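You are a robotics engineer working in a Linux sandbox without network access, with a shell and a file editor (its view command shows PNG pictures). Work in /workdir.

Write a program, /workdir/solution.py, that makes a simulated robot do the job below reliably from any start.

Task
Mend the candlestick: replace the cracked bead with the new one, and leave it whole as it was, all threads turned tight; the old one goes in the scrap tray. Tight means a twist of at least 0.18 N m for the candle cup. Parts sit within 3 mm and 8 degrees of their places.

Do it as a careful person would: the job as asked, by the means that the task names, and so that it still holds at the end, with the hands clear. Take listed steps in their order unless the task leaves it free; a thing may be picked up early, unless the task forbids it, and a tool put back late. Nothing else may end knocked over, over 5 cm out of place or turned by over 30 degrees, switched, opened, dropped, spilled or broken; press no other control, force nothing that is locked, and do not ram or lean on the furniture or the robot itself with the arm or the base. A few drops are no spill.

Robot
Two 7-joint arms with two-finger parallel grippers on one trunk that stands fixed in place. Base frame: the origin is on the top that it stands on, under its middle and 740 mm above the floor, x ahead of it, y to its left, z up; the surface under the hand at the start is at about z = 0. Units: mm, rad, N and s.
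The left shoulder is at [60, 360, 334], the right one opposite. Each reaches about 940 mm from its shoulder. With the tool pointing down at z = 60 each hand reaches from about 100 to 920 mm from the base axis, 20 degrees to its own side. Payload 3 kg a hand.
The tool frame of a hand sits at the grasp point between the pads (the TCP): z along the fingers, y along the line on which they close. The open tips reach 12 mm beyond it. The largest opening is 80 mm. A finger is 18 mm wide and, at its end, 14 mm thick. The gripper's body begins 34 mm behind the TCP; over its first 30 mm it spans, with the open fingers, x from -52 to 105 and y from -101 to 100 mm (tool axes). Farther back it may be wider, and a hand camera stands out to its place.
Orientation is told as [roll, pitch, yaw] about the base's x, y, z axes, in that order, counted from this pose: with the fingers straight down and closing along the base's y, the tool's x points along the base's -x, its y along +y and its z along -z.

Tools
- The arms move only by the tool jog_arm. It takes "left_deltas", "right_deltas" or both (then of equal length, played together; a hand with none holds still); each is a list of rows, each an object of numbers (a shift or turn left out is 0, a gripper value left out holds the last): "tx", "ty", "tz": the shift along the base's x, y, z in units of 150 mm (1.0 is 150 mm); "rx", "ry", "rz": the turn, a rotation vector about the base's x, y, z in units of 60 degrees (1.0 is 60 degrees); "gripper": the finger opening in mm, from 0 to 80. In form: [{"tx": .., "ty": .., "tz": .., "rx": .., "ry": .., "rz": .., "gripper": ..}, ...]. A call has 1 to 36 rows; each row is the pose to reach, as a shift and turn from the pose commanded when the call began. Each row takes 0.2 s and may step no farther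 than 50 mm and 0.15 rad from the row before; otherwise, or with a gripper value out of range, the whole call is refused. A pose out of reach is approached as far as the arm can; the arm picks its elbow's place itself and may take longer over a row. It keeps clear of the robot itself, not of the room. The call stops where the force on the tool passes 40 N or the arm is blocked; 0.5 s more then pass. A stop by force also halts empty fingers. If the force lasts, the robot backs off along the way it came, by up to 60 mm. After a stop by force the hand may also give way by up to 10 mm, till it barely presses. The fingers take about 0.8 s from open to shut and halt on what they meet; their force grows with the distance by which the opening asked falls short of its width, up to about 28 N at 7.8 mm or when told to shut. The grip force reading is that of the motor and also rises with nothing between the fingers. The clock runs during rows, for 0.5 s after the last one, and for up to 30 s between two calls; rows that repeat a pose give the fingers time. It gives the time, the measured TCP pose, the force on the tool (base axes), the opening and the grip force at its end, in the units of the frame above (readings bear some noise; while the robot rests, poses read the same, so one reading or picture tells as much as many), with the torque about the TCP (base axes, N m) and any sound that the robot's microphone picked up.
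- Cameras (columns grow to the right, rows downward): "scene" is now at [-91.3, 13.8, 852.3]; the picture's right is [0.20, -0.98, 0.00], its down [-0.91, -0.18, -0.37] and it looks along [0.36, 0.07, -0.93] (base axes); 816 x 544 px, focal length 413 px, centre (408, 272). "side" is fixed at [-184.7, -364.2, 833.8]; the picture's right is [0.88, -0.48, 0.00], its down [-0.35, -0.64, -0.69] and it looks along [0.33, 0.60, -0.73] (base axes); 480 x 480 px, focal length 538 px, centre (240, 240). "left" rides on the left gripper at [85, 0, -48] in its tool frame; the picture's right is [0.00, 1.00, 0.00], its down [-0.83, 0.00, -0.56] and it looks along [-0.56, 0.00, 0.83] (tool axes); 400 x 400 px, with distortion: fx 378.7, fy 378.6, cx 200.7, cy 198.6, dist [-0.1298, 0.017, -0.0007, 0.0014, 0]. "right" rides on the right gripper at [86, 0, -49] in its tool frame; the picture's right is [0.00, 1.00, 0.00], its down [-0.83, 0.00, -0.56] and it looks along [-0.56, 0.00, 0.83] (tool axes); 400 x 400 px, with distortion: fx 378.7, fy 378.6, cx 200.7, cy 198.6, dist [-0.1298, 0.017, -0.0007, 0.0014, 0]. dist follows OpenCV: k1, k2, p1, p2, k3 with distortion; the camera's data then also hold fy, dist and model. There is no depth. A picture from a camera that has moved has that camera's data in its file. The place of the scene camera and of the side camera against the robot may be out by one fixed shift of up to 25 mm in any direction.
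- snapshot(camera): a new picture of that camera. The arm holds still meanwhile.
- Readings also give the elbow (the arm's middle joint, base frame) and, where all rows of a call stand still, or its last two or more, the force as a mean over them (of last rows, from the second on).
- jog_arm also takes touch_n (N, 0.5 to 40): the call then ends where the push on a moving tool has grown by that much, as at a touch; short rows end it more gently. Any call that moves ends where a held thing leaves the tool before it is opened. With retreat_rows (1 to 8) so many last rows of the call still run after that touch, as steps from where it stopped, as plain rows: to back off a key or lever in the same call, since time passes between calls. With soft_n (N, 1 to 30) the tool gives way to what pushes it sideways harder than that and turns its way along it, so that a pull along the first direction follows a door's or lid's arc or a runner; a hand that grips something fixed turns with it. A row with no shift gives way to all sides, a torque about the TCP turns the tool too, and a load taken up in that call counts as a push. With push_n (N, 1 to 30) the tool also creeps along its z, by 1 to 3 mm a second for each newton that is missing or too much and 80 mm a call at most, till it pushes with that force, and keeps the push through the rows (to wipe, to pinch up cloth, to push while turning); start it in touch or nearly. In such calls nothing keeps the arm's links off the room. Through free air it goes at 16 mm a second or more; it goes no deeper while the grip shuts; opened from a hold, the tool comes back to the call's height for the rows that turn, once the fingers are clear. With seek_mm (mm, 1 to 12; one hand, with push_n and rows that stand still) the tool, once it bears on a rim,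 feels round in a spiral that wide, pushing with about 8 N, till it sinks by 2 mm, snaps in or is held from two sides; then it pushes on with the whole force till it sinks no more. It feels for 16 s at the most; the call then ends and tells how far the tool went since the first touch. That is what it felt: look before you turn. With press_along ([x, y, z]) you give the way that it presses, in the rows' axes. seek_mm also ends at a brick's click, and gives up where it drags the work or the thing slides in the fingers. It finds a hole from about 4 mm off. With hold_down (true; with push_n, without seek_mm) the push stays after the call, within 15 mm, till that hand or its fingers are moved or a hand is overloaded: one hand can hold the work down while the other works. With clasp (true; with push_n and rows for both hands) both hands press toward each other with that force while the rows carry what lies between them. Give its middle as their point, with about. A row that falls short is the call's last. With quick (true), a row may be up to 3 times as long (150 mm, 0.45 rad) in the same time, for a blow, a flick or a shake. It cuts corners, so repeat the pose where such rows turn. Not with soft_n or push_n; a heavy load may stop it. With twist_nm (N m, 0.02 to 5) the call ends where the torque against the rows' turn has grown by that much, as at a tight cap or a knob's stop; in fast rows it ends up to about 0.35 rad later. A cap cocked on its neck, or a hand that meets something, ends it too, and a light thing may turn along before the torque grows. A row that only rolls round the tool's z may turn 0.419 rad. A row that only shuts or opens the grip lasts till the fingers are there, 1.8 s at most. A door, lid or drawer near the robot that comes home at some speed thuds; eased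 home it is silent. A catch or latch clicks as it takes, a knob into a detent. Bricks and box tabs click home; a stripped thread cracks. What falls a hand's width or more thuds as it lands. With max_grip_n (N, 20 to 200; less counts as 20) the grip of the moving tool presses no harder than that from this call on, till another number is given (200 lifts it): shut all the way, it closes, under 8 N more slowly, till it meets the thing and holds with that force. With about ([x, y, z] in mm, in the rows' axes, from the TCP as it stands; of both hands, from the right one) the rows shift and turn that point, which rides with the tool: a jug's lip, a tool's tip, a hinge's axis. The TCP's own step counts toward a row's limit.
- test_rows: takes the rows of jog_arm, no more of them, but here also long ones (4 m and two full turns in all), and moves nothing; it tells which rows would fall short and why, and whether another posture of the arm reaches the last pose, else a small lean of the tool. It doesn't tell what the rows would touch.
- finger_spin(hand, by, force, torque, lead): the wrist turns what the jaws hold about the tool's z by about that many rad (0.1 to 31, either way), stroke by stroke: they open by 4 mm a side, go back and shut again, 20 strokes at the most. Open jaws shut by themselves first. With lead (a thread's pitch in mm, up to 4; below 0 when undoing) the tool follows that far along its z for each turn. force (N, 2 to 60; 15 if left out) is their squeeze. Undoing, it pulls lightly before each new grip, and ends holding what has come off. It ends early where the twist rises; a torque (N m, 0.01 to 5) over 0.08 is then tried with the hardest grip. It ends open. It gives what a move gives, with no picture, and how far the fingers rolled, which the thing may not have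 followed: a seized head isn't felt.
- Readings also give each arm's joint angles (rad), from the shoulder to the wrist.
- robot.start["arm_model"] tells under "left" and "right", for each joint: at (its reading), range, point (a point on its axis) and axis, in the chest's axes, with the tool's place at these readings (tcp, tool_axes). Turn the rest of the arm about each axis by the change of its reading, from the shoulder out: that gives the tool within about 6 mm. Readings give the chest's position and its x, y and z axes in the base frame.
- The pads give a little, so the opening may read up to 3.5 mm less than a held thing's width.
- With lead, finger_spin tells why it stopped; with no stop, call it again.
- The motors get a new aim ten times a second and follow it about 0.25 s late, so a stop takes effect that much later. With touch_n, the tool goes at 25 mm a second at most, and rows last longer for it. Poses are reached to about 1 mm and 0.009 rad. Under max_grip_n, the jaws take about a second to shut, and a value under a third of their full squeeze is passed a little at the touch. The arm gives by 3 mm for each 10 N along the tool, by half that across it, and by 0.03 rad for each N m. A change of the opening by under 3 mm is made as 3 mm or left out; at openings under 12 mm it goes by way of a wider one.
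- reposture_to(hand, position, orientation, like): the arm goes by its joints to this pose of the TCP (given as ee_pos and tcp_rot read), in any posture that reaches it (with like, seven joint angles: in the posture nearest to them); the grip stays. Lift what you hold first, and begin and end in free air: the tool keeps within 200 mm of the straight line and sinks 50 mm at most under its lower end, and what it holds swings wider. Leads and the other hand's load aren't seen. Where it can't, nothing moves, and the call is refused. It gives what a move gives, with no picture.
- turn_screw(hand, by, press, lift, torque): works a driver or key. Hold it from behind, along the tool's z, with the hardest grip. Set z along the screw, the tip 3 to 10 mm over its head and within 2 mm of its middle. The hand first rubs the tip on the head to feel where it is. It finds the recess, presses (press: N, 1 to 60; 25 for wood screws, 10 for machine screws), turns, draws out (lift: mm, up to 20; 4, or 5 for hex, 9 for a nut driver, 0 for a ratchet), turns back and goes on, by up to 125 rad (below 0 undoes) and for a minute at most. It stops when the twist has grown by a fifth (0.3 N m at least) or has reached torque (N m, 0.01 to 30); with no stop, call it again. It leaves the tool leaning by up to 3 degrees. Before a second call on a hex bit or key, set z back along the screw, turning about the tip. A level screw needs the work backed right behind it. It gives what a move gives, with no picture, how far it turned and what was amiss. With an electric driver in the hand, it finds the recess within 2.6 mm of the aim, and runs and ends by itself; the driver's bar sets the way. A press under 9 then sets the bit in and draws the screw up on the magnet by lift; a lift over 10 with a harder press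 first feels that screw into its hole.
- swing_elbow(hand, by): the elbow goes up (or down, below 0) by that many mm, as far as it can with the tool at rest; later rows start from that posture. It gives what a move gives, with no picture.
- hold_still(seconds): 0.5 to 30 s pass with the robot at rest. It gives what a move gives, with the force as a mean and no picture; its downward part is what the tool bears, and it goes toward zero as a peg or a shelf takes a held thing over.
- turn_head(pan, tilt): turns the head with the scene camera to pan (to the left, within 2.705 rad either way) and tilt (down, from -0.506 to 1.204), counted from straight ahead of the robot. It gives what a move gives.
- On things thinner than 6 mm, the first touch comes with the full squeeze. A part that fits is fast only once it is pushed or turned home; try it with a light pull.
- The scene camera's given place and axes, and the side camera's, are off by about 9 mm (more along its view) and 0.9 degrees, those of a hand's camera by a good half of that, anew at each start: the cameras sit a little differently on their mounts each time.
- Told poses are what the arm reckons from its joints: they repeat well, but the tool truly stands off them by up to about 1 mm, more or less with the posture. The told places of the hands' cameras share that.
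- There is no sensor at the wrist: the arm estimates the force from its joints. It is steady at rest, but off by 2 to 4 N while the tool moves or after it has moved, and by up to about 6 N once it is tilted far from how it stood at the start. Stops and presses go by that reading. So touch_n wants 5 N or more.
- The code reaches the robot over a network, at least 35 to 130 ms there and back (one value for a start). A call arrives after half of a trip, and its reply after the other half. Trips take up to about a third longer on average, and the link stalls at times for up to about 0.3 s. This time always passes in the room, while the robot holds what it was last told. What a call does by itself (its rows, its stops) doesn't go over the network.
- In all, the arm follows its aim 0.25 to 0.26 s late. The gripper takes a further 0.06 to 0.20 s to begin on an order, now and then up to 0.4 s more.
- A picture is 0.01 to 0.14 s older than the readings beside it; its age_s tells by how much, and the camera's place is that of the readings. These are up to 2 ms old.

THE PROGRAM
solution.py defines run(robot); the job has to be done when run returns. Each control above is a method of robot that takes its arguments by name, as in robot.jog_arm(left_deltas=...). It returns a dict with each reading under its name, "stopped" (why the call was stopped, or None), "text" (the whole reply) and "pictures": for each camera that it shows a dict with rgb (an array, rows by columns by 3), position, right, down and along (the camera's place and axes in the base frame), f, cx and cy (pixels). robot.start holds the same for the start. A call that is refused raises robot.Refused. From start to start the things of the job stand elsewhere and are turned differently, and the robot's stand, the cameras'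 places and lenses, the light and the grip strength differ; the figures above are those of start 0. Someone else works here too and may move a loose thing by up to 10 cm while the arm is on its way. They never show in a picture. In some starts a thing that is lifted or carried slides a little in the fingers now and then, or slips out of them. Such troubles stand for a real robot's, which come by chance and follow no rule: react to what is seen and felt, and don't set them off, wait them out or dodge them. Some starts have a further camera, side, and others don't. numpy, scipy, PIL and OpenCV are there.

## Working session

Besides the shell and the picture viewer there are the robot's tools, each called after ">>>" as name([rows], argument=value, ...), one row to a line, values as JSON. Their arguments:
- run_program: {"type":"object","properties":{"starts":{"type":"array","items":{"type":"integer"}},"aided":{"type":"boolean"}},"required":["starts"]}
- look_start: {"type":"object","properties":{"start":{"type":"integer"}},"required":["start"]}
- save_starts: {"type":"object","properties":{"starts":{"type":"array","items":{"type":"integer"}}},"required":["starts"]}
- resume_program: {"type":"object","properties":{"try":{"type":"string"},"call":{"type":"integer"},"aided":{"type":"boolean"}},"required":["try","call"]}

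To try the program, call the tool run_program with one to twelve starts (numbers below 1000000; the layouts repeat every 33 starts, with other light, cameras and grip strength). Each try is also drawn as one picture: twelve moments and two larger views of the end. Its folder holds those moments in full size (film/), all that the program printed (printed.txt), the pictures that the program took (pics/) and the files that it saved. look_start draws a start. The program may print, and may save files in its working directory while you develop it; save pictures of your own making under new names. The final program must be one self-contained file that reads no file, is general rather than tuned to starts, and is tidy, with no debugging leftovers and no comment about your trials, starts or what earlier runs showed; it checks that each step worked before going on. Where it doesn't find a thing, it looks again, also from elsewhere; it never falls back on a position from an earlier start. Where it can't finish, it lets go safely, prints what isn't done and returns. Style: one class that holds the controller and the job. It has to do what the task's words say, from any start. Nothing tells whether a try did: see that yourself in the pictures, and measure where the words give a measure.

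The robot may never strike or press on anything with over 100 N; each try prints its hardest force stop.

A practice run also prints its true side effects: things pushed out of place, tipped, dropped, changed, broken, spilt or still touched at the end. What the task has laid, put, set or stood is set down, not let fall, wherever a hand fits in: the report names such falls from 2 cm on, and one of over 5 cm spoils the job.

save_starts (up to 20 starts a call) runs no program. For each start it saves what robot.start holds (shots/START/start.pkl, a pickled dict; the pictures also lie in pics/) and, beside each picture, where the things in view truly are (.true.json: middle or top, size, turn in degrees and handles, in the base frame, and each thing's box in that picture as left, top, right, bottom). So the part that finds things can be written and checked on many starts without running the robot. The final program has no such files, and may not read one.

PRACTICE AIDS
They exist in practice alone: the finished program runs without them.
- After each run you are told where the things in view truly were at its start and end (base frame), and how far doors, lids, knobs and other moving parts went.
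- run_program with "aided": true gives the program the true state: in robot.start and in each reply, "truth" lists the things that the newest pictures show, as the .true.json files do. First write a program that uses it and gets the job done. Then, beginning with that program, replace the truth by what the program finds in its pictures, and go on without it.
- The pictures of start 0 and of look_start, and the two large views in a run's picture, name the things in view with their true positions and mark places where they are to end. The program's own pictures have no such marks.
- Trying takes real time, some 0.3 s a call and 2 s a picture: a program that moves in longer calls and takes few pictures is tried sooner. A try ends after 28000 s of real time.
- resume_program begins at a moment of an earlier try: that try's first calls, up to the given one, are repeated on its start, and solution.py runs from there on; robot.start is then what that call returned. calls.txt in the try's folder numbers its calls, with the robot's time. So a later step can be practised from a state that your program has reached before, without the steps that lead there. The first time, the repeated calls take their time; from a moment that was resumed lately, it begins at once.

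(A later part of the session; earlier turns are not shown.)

View /workdir/view/m.png

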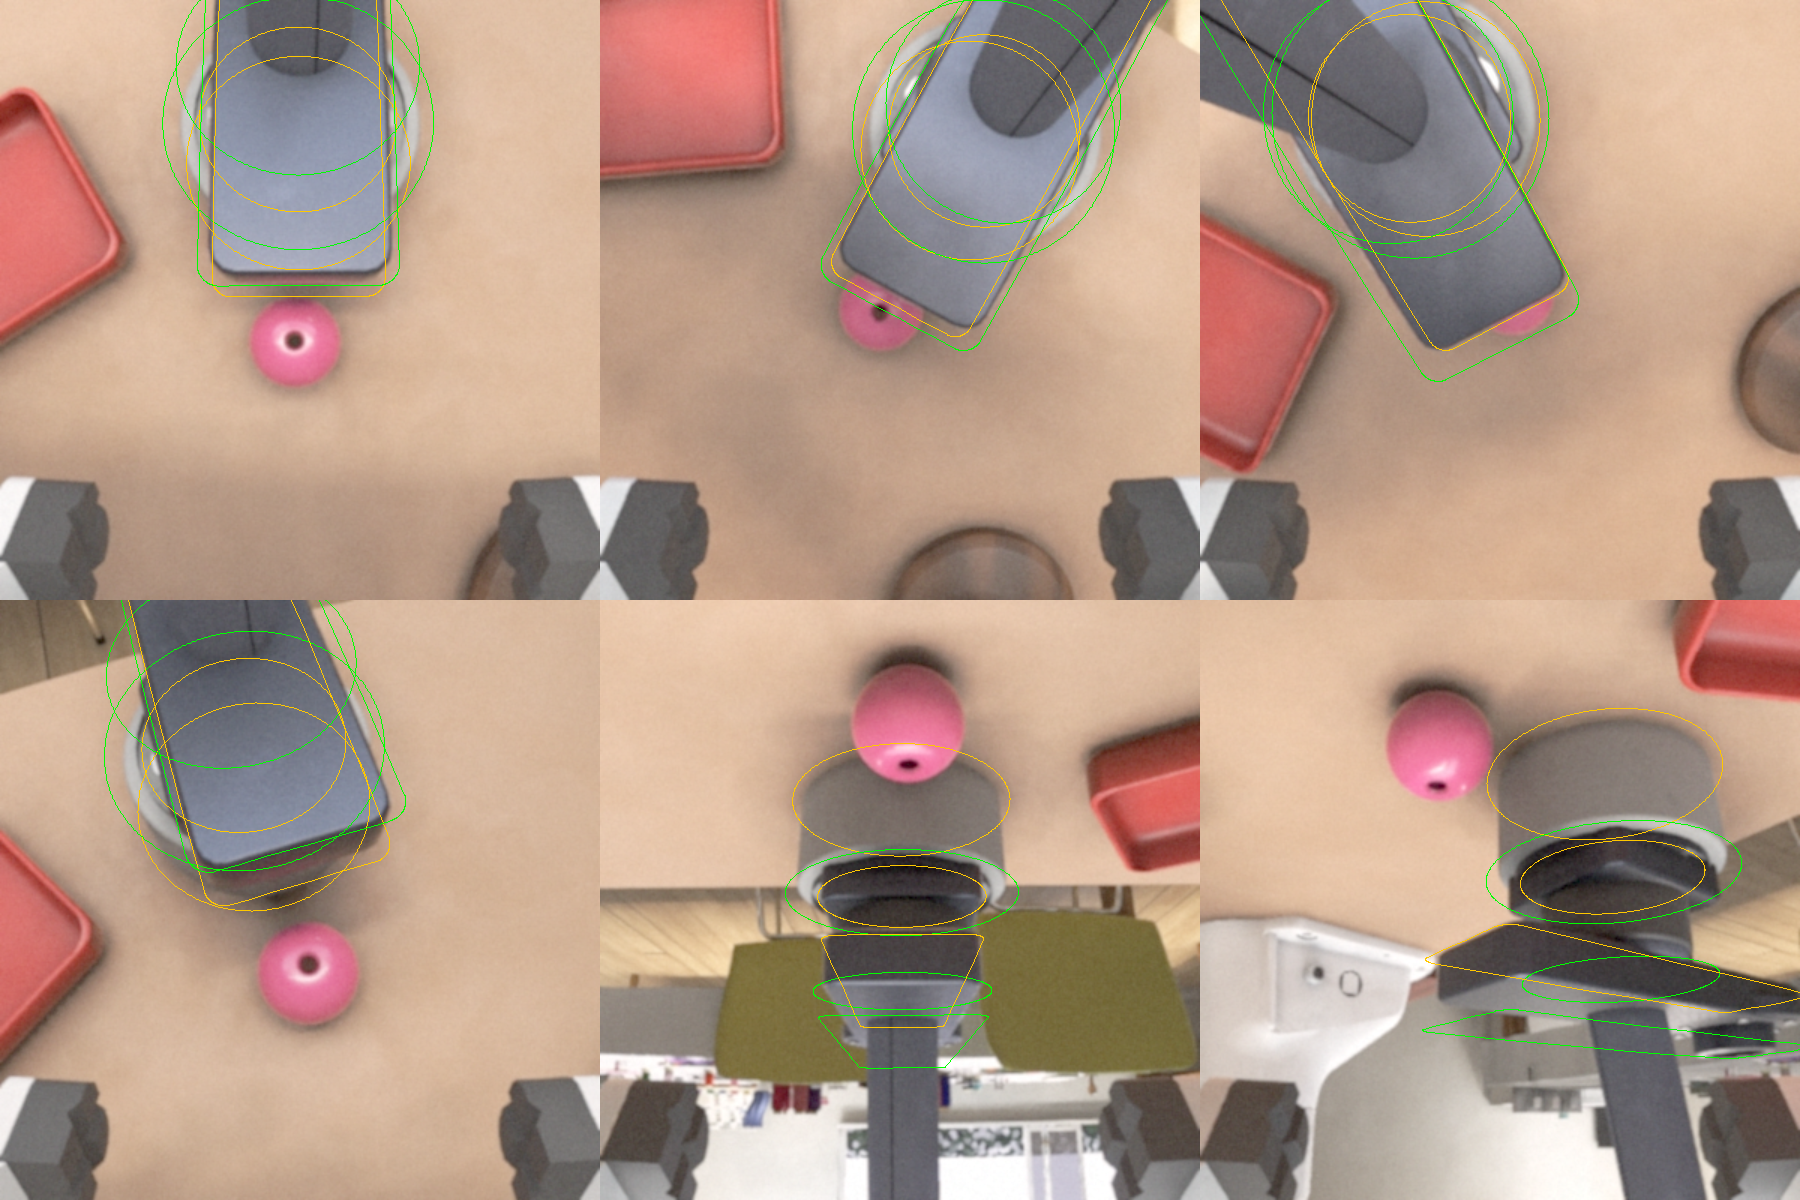

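```bash
cd /workdir; ls; ls src dev runs; cat src/a1_head.py src/a2_shapes.py
```

```text
dev
mont.py
pics
runs
shots
solution.py
src
start0
summ.py
view
dev:
base.py
col.py
col2.py
e1.py
e10.py
e11.py
e2.py
e3.py
e4.py
e5.py
e6.py
e7.py
e8.py
e9.py
geo.py
kin.py
kin2.py
lay.py
mont.py
sph.py
study.py
t1.py
t2.py
t3.py
t4.py
t5.py
vload.py

runs:
003_start0
004_start0
005_start0
006_start0
007_start0
008_start0
009_start0
010_start0
011_start15
012_start0
013_start0
014_start22
014_start7
015_start22
015_start7

src:
a1_head.py
a2_shapes.py
b_plan.py
c_see.py
"""Mend the candlestick: swap its cracked bead for the new one and screw the cup tight again.

Lengths are in mm and angles in rad, in the robot's base frame unless said otherwise.
"""
import math

import cv2
import numpy as np
from scipy.optimize import least_squares
from scipy.spatial.distance import cdist
from scipy.spatial.transform import Rotation

HANDS = ("right", "left")
UP = np.array([0.0, 0.0, 1.0])
DOWN = np.diag([-1.0, 1.0, -1.0])

# The arms: joints turn about z and y in turn, each a link's offset from the one before.
SHOULDER = {"left": np.array([60.0, 360, 334]), "right": np.array([60.0, -360, 334])}
SENSE = {"left": np.array([-1.0, 1, -1, 1, -1, 1, -1]), "right": np.ones(7)}
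LINKS = np.array([[0, 0, 0], [0, 0, 0], [0, 0, 0], [82.5, 0, 316], [-82.5, 0, 384], [0, 0, 0], [-88, 0, 207]])
EFFORT = np.array([1.0, 1.5, 1.0, 1.5, 0.6, 0.6, 0.35])

# Balls that cover an arm (link, x, y, z, radius) and a hand (x, y, z, radius in the tool frame).
ARM = np.array([
    (0, 0, -75, 0, 58), (0, 0, -30, -40, 60), (1, 0, 75, 0, 58), (1, 0, 30, 50, 60), (1, 0, 0, 130, 58),
    (1, 0, 0, 200, 58), (2, 0, 0, 250, 55), (2, 45, 30, 290, 55), (2, 82, 55, 316, 56),
    (3, 0, -55, 0, 56), (3, -45, -30, 35, 55), (3, -82, 0, 75, 57), (4, 0, 0, -240, 57), (4, 0, 35, -185, 50),
    (4, 0, 75, -135, 38), (4, 0, 85, -90, 38), (4, 0, 88, -50, 40), (4, 0, 82, 0, 50), (4, 0, 30, 0, 50),
    (5, 0, 0, 0, 48), (5, -45, 0, 0, 48), (5, -88, 0, -32, 50), (5, -88, 0, 20, 46), (6, 0, 0, -137, 46)])
PALM = np.array(
    [(0, y, -50, 17) for y in (-86, -58, -29, 0, 29, 58, 86)] + [(0, y, -80, 21) for y in (-81, -41, 0, 41, 81)]
    + [(0, 0, -105, 32), (-40, 0, -58, 16), (-40, 0, -76, 16), (42, 0, -85, 9), (60, 0, -77, 9)]
    + [(x, 0, z, 14) for x in (82, 96) for z in (-52, -69)], float)
FINGER = np.array([(0, 7, 3, 9), (0, 9, -11, 12), (0, 12, -25, 14)], float)

# Upright prisms (x, y, yaw, half length, half width, rounding, foot, top): the robot's stand and
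# mast, and the bounds of the room that the arms keep to.
FIXED = np.array(
    [(0, 0, 0, 0, 0, 55, 0, 50), (0, 0, 0, 0, 0, 40, 50, 95), (-21, 0, 0, 93, 21, 6, 92, 118),
     (1550, 0, 0, 1000, 2000, 0, 0, 2000), (-1290, 0, 0, 1000, 2000, 0, 0, 2000), (-1110, 0, 0, 1000, 2000, 0, 0, 290)]
    + [prism for side in (-1, 1) for prism in (
        (19, 360 * side, 0, 83, 65, 30, 0, 25), (25, 360 * side, 0, 45, 15, 62, 0, 140),
        (60, 360 * side, 0, 0, 0, 62, 0, 270), (0, 1520 * side, 0, 2000, 1000, 0, 0, 220))])
MAST = np.array([(-8 - 152 * t, 0, 110 + 740 * t, 24) for t in np.linspace(0, 1, 24)] + [(-140, 0, 860, 110)])

# The parts: radius, height, height of the middle on the whole candlestick, width where the
# fingers take it, how far above the middle they do, and the lean of the tool that it needs.
PARTS = {
    "large": dict(radius=23, height=42, seat=51, width=46, above=0, lean=0.7),
    "cracked": dict(radius=20, height=36, seat=90, width=40, above=0, lean=0.7),
    "new": dict(radius=20, height=36, seat=90, width=40, above=0, lean=0.7),
    "flat": dict(radius=22, height=19, seat=117.5, width=44, above=0, lean=0.7),
    "small": dict(radius=17, height=26, seat=140, width=34, above=0, lean=0.0),
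    "cup": dict(radius=18, height=40, seat=173, width=30, above=6, lean=0.0),
}
ROD_TOP = 162
TRAY = (60, 50, 24, 4)
LEAFLET = (210, 96, 265)
BACK_OFF = 60

# Shapes as convex pieces turned on a lathe (radius and height about the middle), and the dark
# openings in their ends (radius, height).
SHAPES = {name: [[(PARTS[name]["radius"] * math.cos(a), PARTS[name]["height"] / 2 * math.sin(a) / math.sin(arc))
                  for a in np.linspace(-arc, arc, 21)]]
          for name, arc in dict(large=1.15, cracked=1.12, new=1.12, flat=1.0, small=0.96).items()}
SHAPES["cup"] = [[(9.5, -20), (9.5, -14)], [(9.5, -14), (15, -8), (15, 16)], [(15, 16), (18, 20)]]
SHAPES["foot"] = [[(51, 0), (52, 2), (52, 11), (47, 16)]]
OPENINGS = {name: [(3.7, part["height"] / 2), (3.7, -part["height"] / 2)] for name, part in PARTS.items()}
OPENINGS["cup"] = [(11.5, 20)]

# Colours as stretches in the plane of log(red / green) and log(blue / green), and their spread.
TABLE_COLOUR = np.array([0.265, -0.225])
COLOURS = {
    "large": ((-0.45, 0.0), (-1.8, 0.1), 0.17),
    "cracked": ((0.55, 0.25), (1.5, 0.6), 0.13),
    "new": ((0.55, 0.25), (1.5, 0.6), 0.13),
    "flat": ((0.04, -0.16), (0.09, -0.36), 0.055),
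    "small": ((0.3, 0.4), (0.55, 1.2), 0.15),
    "cup": ((0.2, -0.7), (0.5, -1.8), 0.2),
    "tray": ((0.7, 0.0), (1.7, -0.2), 0.1),
    "paper": ((0.0, -0.03), (0.04, -0.11), 0.05),
    "table": ((0.25, -0.19), (0.3, -0.27), 0.035),
}
```

```bash
cd /workdir; cat src/b_plan.py
```

```text
class Mender:
    """Holds the controller (kinematics, planning, moves, vision) and the job."""

    def __init__(self, robot):
        self.robot = robot
        self.now = robot.start
        self.limits = np.array(robot.start["arm_model"]["right"]["range"])
        self.rng = np.random.default_rng(0)
        self.main = None
        self.stick = None
        self.stack = ["large", "cracked", "flat", "small", "cup"]
        self.loose = {}
        self.held = {}
        self.tray = None
        self.leaflet = None
        self.cast = {}
        self.mount = {camera: np.zeros(6) for camera in (*HANDS, "scene")}

    # ------------------------------------------------------------------ kinematics

    @staticmethod
    def spin(axis, angle):
        """Rotation matrices about the x, y or z axis (0, 1, 2) for any array of angles."""
        angle = np.asarray(angle, float)
        turn = np.zeros(angle.shape + (3, 3))
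        i, j = (axis + 1) % 3, (axis + 2) % 3
        turn[..., axis, axis] = 1
        turn[..., i, i] = turn[..., j, j] = np.cos(angle)
        turn[..., j, i] = np.sin(angle)
        turn[..., i, j] = -np.sin(angle)
        return turn

    def aim(self, yaw, lean):
        """The tool's axes with the fingers down, leant so that the camera rises, then turned."""
        return self.spin(2, yaw) @ self.spin(1, lean) @ DOWN

    def chain(self, hand, joints):
        """Places and axes of an arm's seven links; the last is the tool."""
        joints = np.asarray(joints, float) * SENSE[hand]
        turn = np.broadcast_to(np.eye(3), joints.shape[:-1] + (3, 3))
        place, places, turns = SHOULDER[hand], [], []
        for k in range(7):
            place = place + turn @ LINKS[k]
            turn = turn @ self.spin(1 if k % 2 else 2, joints[..., k])
            places.append(place)
            turns.append(turn)
        return np.stack(places, -2), np.stack(turns, -3)

    def slack(self, joints):
        """How far the postures are from the nearest joint limit."""
        return np.minimum(joints - self.limits[:, 0], self.limits[:, 1] - joints).min(-1)

    def postures(self, hand, place, turn):
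        """Postures that reach a pose, one for each of many angles of the last joint."""
        q7 = np.linspace(*self.limits[6], 72) * SENSE[hand][6]
        wrist = turn @ self.spin(2, -q7)
        span = place - wrist @ LINKS[6] - SHOULDER[hand]
        upper, fore = np.linalg.norm(LINKS[3:5], axis=1)
        straight = math.atan2(LINKS[3, 0], LINKS[3, 2]) - math.atan2(LINKS[4, 0], LINKS[4, 2])
        found = []
        with np.errstate(invalid="ignore", divide="ignore"):
            q4 = straight + np.arccos(((span ** 2).sum(1) - upper ** 2 - fore ** 2) / (2 * upper * fore))
            in_fore = self.spin(1, -q4) @ LINKS[3] + LINKS[4]
            in_wrist = np.einsum("nij,ni->nj", wrist, span)
            roll = np.arcsin(-in_wrist[:, 1] / in_fore[:, 0])
            for q5 in (roll, np.pi - roll):
                q6 = np.arctan2(in_fore[:, 0] * np.cos(q5), in_fore[:, 2]) - np.arctan2(in_wrist[:, 0], in_wrist[:, 2])
                arm = wrist @ self.spin(1, -q6) @ self.spin(2, -q5) @ self.spin(1, -q4)
                for s in (1, -1):
                    q1, q3 = np.arctan2(s * arm[:, 1, 2], s * arm[:, 0, 2]), np.arctan2(s * arm[:, 2, 1], -s * arm[:, 2, 0])
                    found.append(np.stack([q1, s * np.arccos(arm[:, 2, 2]), q3, q4, q5, q6, q7], 1))
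        middle = self.limits.mean(1)
        found = (np.concatenate(found) * SENSE[hand] - middle + np.pi) % (2 * np.pi) - np.pi + middle
        return found[self.slack(found) > 0]

    def follow(self, hand, joints, place, turn):
        """The postures in which short straight moves to these poses end."""
        for _ in range(2):
            places, turns = self.chain(hand, joints)
            axes = np.stack([turns[..., k, :, 1 if k % 2 else 2] for k in range(7)], -2) * SENSE[hand][:, None]
            rates = np.concatenate([np.cross(axes, places[..., 6:, :] - places) / 300, axes], -1)
            twist = np.cross(turns[..., 6, :, :], turn, axis=-2).sum(-1) / 2
            error = np.concatenate([(place - places[..., 6, :]) / 300, twist], -1)
            square = np.swapaxes(rates, -1, -2) @ rates + 1e-5 * np.eye(6)
            joints = joints + (rates @ np.linalg.solve(square, error[..., None]))[..., 0]
        return joints

    # ------------------------------------------------------------------ room around the arms

    def obstacles(self, hand, spare=None):
        """Prisms and balls that this arm must keep off; spare names a part that it may touch."""
        prisms = list(FIXED)
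        if self.stick is not None:
            prisms += [(*self.stick, 0, 0, 0, 52, 0, 22), (*self.stick, 0, 0, 0, 30, 0, 30)]
            if spare not in self.stack:
                prisms.append((*self.stick, 0, 0, 0, 3, 0, ROD_TOP))
                for name in self.stack:
                    part = PARTS[name]
                    prisms.append((*self.stick, 0, 0, 0, part["radius"], 0, part["seat"] + part["height"] / 2))
        for name, (centre, _) in self.loose.items():
            if name != spare:
                prisms.append((*centre[:2], 0, 0, 0, PARTS[name]["radius"] + 2, 0, centre[2] + 20))
        if self.tray is not None:
            (x, y, yaw), (length, width, height, _) = self.tray, TRAY
            for u, v, a, b in ((length - 2, 0, 2, width), (2 - length, 0, 2, width),
                               (0, width - 2, length, 2), (0, 2 - width, length, 2)):
                prisms.append((*([x, y] + self.spin(2, yaw)[:2, :2] @ [u, v]), yaw, a, b, 0, 0, height))
        if self.leaflet is not None:
            length, depth, height = LEAFLET
            prisms += [(*self.leaflet, length, depth * (1 - t), 10, 0, height * (t + 1 / 8) + 8) for t in np.arange(8) / 8]
        other = HANDS[1 - HANDS.index(hand)]
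        places, turns = self.chain(other, self.joints(other))
        balls = [MAST, self.arm_balls(places, turns), self.hand_balls(places[6], turns[6], 80)]
        return np.array(prisms, np.float32), np.concatenate(balls)

    @staticmethod
    def arm_balls(places, turns):
        link = ARM[:, 0]
        centres = places[..., link, :] + np.einsum("...nij,nj->...ni", turns[..., link, :, :], ARM[:, 1:4])
        return np.concatenate([centres, np.broadcast_to(ARM[:, 4:], centres.shape[:-1] + (1,))], -1)

    @staticmethod
    def hand_balls(place, turn, opening, load=0):
        """Balls that cover the palm, then the fingers, then a held thing of radius load."""
        finger = FINGER + [0, opening / 2, 0, 0]
        local = np.concatenate([PALM, finger, finger * [1, -1, 1, 1], [(0, 0, 0, load)]])
        centres = place[..., None, :] + local[:, :3] @ np.swapaxes(turn, -1, -2)
        return np.concatenate([centres, np.broadcast_to(local[:, 3:], centres.shape[:-1] + (1,))], -1)

    @staticmethod
    def gaps(balls, obstacles):
        """Each ball's distance from the nearest obstacle."""
        prisms, others = obstacles
        x, y, z = (balls[..., k, None].astype(np.float32) for k in range(3))
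        x, y, cos, sin = x - prisms[:, 0], y - prisms[:, 1], np.cos(prisms[:, 2]), np.sin(prisms[:, 2])
        side = np.hypot(np.maximum(abs(x * cos + y * sin) - prisms[:, 3], 0),
                        np.maximum(abs(y * cos - x * sin) - prisms[:, 4], 0)) - prisms[:, 5]
        tall = np.maximum(prisms[:, 6] - z, z - prisms[:, 7])
        solid = np.hypot(np.maximum(side, 0), np.maximum(tall, 0)) + np.minimum(np.maximum(side, tall), 0)
        round_ = (cdist(balls[..., :3].reshape(-1, 3), others[:, :3]) - others[:, 3]).min(1)
        return np.minimum(solid.min(-1), round_.reshape(balls.shape[:-1])) - balls[..., 3]

    def arm_room(self, hand, joints, obstacles):
        """The least distance of the arm's links from the obstacles, the table and each other."""
        places, turns = self.chain(hand, joints)
        arm = self.arm_balls(places, turns)
        palm = self.hand_balls(places[..., 6, :], turns[..., 6, :, :], 80)[..., :len(PALM), :]
        moving = arm[..., 4:, :]
        room = np.minimum(self.gaps(moving, obstacles), moving[..., 2] - moving[..., 3]).min(-1)
        for near, far, give in ((arm[..., :7, :], arm[..., 14:, :], 0), (arm[..., :7, :], palm, 0),
                                (arm[..., 12:18, :], palm[..., [0, 6, 7, 11, 18, 20], :], 15)):
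            between = near[..., :, None, :] - far[..., None, :, :]
            apart = np.linalg.norm(between[..., :3], axis=-1) - near[..., :, None, 3] - far[..., None, :, 3]
            room = np.minimum(room, apart.min((-1, -2)) + give)
        return room

    def free_room(self, hand, joints, obstacles):
        """The least room of a travelling arm, its hand and its load."""
        places, turns = self.chain(hand, joints)
        load = PARTS[self.held[hand][0]]["radius"] + 6 if hand in self.held else 0
        balls = self.hand_balls(places[..., 6, :], turns[..., 6, :, :], self.now[hand + "_opening"], load)
        room = np.minimum(self.gaps(balls, obstacles), balls[..., 2] - balls[..., 3]).min(-1)
        return np.minimum(room, self.arm_room(hand, joints, obstacles))

    # ------------------------------------------------------------------ planning

    def ways(self, hand, places, turns, spare=None, opening=80, extra=0.0, start=None):
        """Rate the ways in which an arm can follow one of several paths of the tool.

        places and turns hold one path to a row, extra a cost for each path. Gives a list of
        (cost, row, first posture), the best first.
        """
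        turns = np.broadcast_to(turns, places.shape + (3,))
        obstacles = self.obstacles(hand, spare)
        balls = self.hand_balls(places, turns, opening)[..., :-1, :]
        palm = balls[..., :len(PALM), :]
        room = np.minimum(self.gaps(balls, obstacles).min((1, 2)), (palm[..., 2] - palm[..., 3]).min((1, 2)))
        found = [(row, q) for row in np.flatnonzero(room > 2) for q in self.postures(hand, places[row, 0], turns[row, 0])]
        if not found:
            return []
        rows, first = (np.array(column) for column in zip(*found))
        here = self.joints(hand) if start is None else start
        cost = (np.broadcast_to(extra, room.shape) + 6 / room.clip(2, 40))[rows]
        cost = cost + 0.5 * np.linalg.norm((first - here) * EFFORT, axis=1) + 0.25 * (first[:, [1, 2, 4]] ** 2).sum(1)
        joints, worst = first, np.zeros(len(rows))
        for k in range(places.shape[1]):
            after = self.follow(hand, joints, places[rows, k], turns[rows, k])
            slack, clear = self.slack(after), self.arm_room(hand, after, obstacles)
            worst = np.maximum(worst, 0.3 / slack.clip(0.01, 0.5) + 40 / clear.clip(1, 70))
            keep = (slack > 0.04) & (clear > 12) & (abs(after - joints)[:, :6].max(1) < 0.35)
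            rows, first, cost, joints, worst = rows[keep], first[keep], cost[keep], after[keep], worst[keep]
            if not len(rows):
                return []
        return [(cost[i] + worst[i], rows[i], first[i]) for i in np.argsort(cost + worst)]

    def route(self, hand, goal):
        """Postures that lead in straight lines of the joints, clear of everything, to goal."""
        here, obstacles = self.joints(hand), self.obstacles(hand)
        ends = self.free_room(hand, np.array([here, goal]), obstacles)
        steps = np.linalg.norm((goal - here) * EFFORT) / 0.03

        def shortfall(knots, count):
            lines = np.concatenate(np.linspace(knots[:, :-1], knots[:, 1:], int(count) + 3), 1)
            away = np.linalg.norm((lines[..., None, :] - [here, goal]) * EFFORT, axis=-1)
            return ((ends - 2 + 40 * away).min(-1).clip(None, 25) - self.free_room(hand, lines, obstacles)).clip(0)

        if not shortfall(np.array([[here, goal]]), steps).any():
            return [goal]
        for vias in (1, 2, 3):
            best = mean = np.linspace(here, goal, vias + 2)
            spread = np.pad(np.full((vias, 7), 0.2 + 0.1 * vias), ((1, 1), (0, 0)))
            for turn in range(12):
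                knots = np.concatenate([[best], mean + spread * self.rng.normal(size=(47,) + mean.shape)])
                knots[:, 1:-1] = knots[:, 1:-1].clip(self.limits[:, 0] + 0.06, self.limits[:, 1] - 0.06)
                short = shortfall(knots, min(steps / 2, 24) / (vias + 1) + 3)
                length = np.linalg.norm(np.diff(knots, axis=1) * EFFORT, axis=2).sum(1)
                elite = knots[np.argsort(length + 0.1 * short.max(1) + 0.3 * short.mean(1))[:8]]
                best, mean, spread = elite[0], elite.mean(0), 0.5 * spread + 0.6 * elite.std(0)
                if turn >= 3 and shortfall(best[None], steps / vias + 10).max() < 1.5:
                    return list(best[1:])
        return None

    # ------------------------------------------------------------------ moves

    def joints(self, hand):
        return np.array(self.now[hand + "_joint angles"])

    def pose(self, hand):
        turn = Rotation.from_euler("xyz", self.now[hand + "_tcp_rot"]).as_matrix() @ DOWN
        return np.array(self.now[hand + "_ee_pos"], float), turn

    def jog(self, hand, rows, **limits):
        """Play rows of (shift, turn vector); tells why the call was stopped, if it was."""
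        keys = ("tx", "ty", "tz", "rx", "ry", "rz")
        rows = [dict(zip(keys, map(float, (*(shift / 150), *(turn * 3 / math.pi))))) for shift, turn in rows]
        self.now = self.robot.jog_arm(**{hand + "_deltas": rows}, **limits)
        return self.now["stopped"]

    def slide(self, hand, place, turn=None, step=25.0, **limits):
        """Move the tool along a straight line, by step mm a row."""
        here, axes = self.pose(hand)
        twist = np.zeros(3) if turn is None else Rotation.from_matrix(turn @ axes.T).as_rotvec()
        count = min(36, math.ceil(max(np.linalg.norm(place - here) / step, np.linalg.norm(twist) / 0.12, 1)))
        return self.jog(hand, [((place - here) * t, twist * t) for t in np.arange(1, count + 1) / count], **limits)

    def settle(self, hand, place, turn, within=0.4):
        """Go to a nearby pose and correct what is missing; tells whether it was reached."""
        for _ in range(4):
            here, axes = self.pose(hand)
            if np.linalg.norm(place - here) < within and Rotation.from_matrix(turn @ axes.T).magnitude() < within / 70:
                break
            if self.slide(hand, place, turn):
                return False
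        return np.linalg.norm(place - self.pose(hand)[0]) < within + 1

    def grip(self, hand, opening):
        self.now = self.robot.jog_arm(**{hand + "_deltas": [{"gripper": float(opening)}]})
        return self.now[hand + "_opening"]

    def travel(self, hand, goal):
        """Take the arm to a posture; tells whether it got there."""
        for via in self.route(hand, goal) or ():
            here = self.joints(hand)
            count = math.ceil(abs((via - here) * EFFORT).max() / 0.9)
            for joints in np.linspace(here, via, count + 1)[1:]:
                places, turns = self.chain(hand, joints)
                try:
                    self.now = self.robot.reposture_to(
                        hand=hand, position=places[6].tolist(), like=joints.tolist(),
                        orientation=Rotation.from_matrix(turns[6] @ DOWN).as_euler("xyz").tolist())
                except self.robot.Refused:
                    return False
                if self.now["stopped"]:
                    return False
        return abs(self.joints(hand) - goal).max() < 0.3

    def enter(self, hand, ways):
        """Travel to the start of the best way that can be got to; gives its row, or None."""
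        tried = []
        for _, row, joints in ways:
            if len(tried) < 6 and all(abs(joints - other).max() > 0.4 for other in tried):
                if self.travel(hand, joints):
                    return row
                tried.append(joints)
        return None
```

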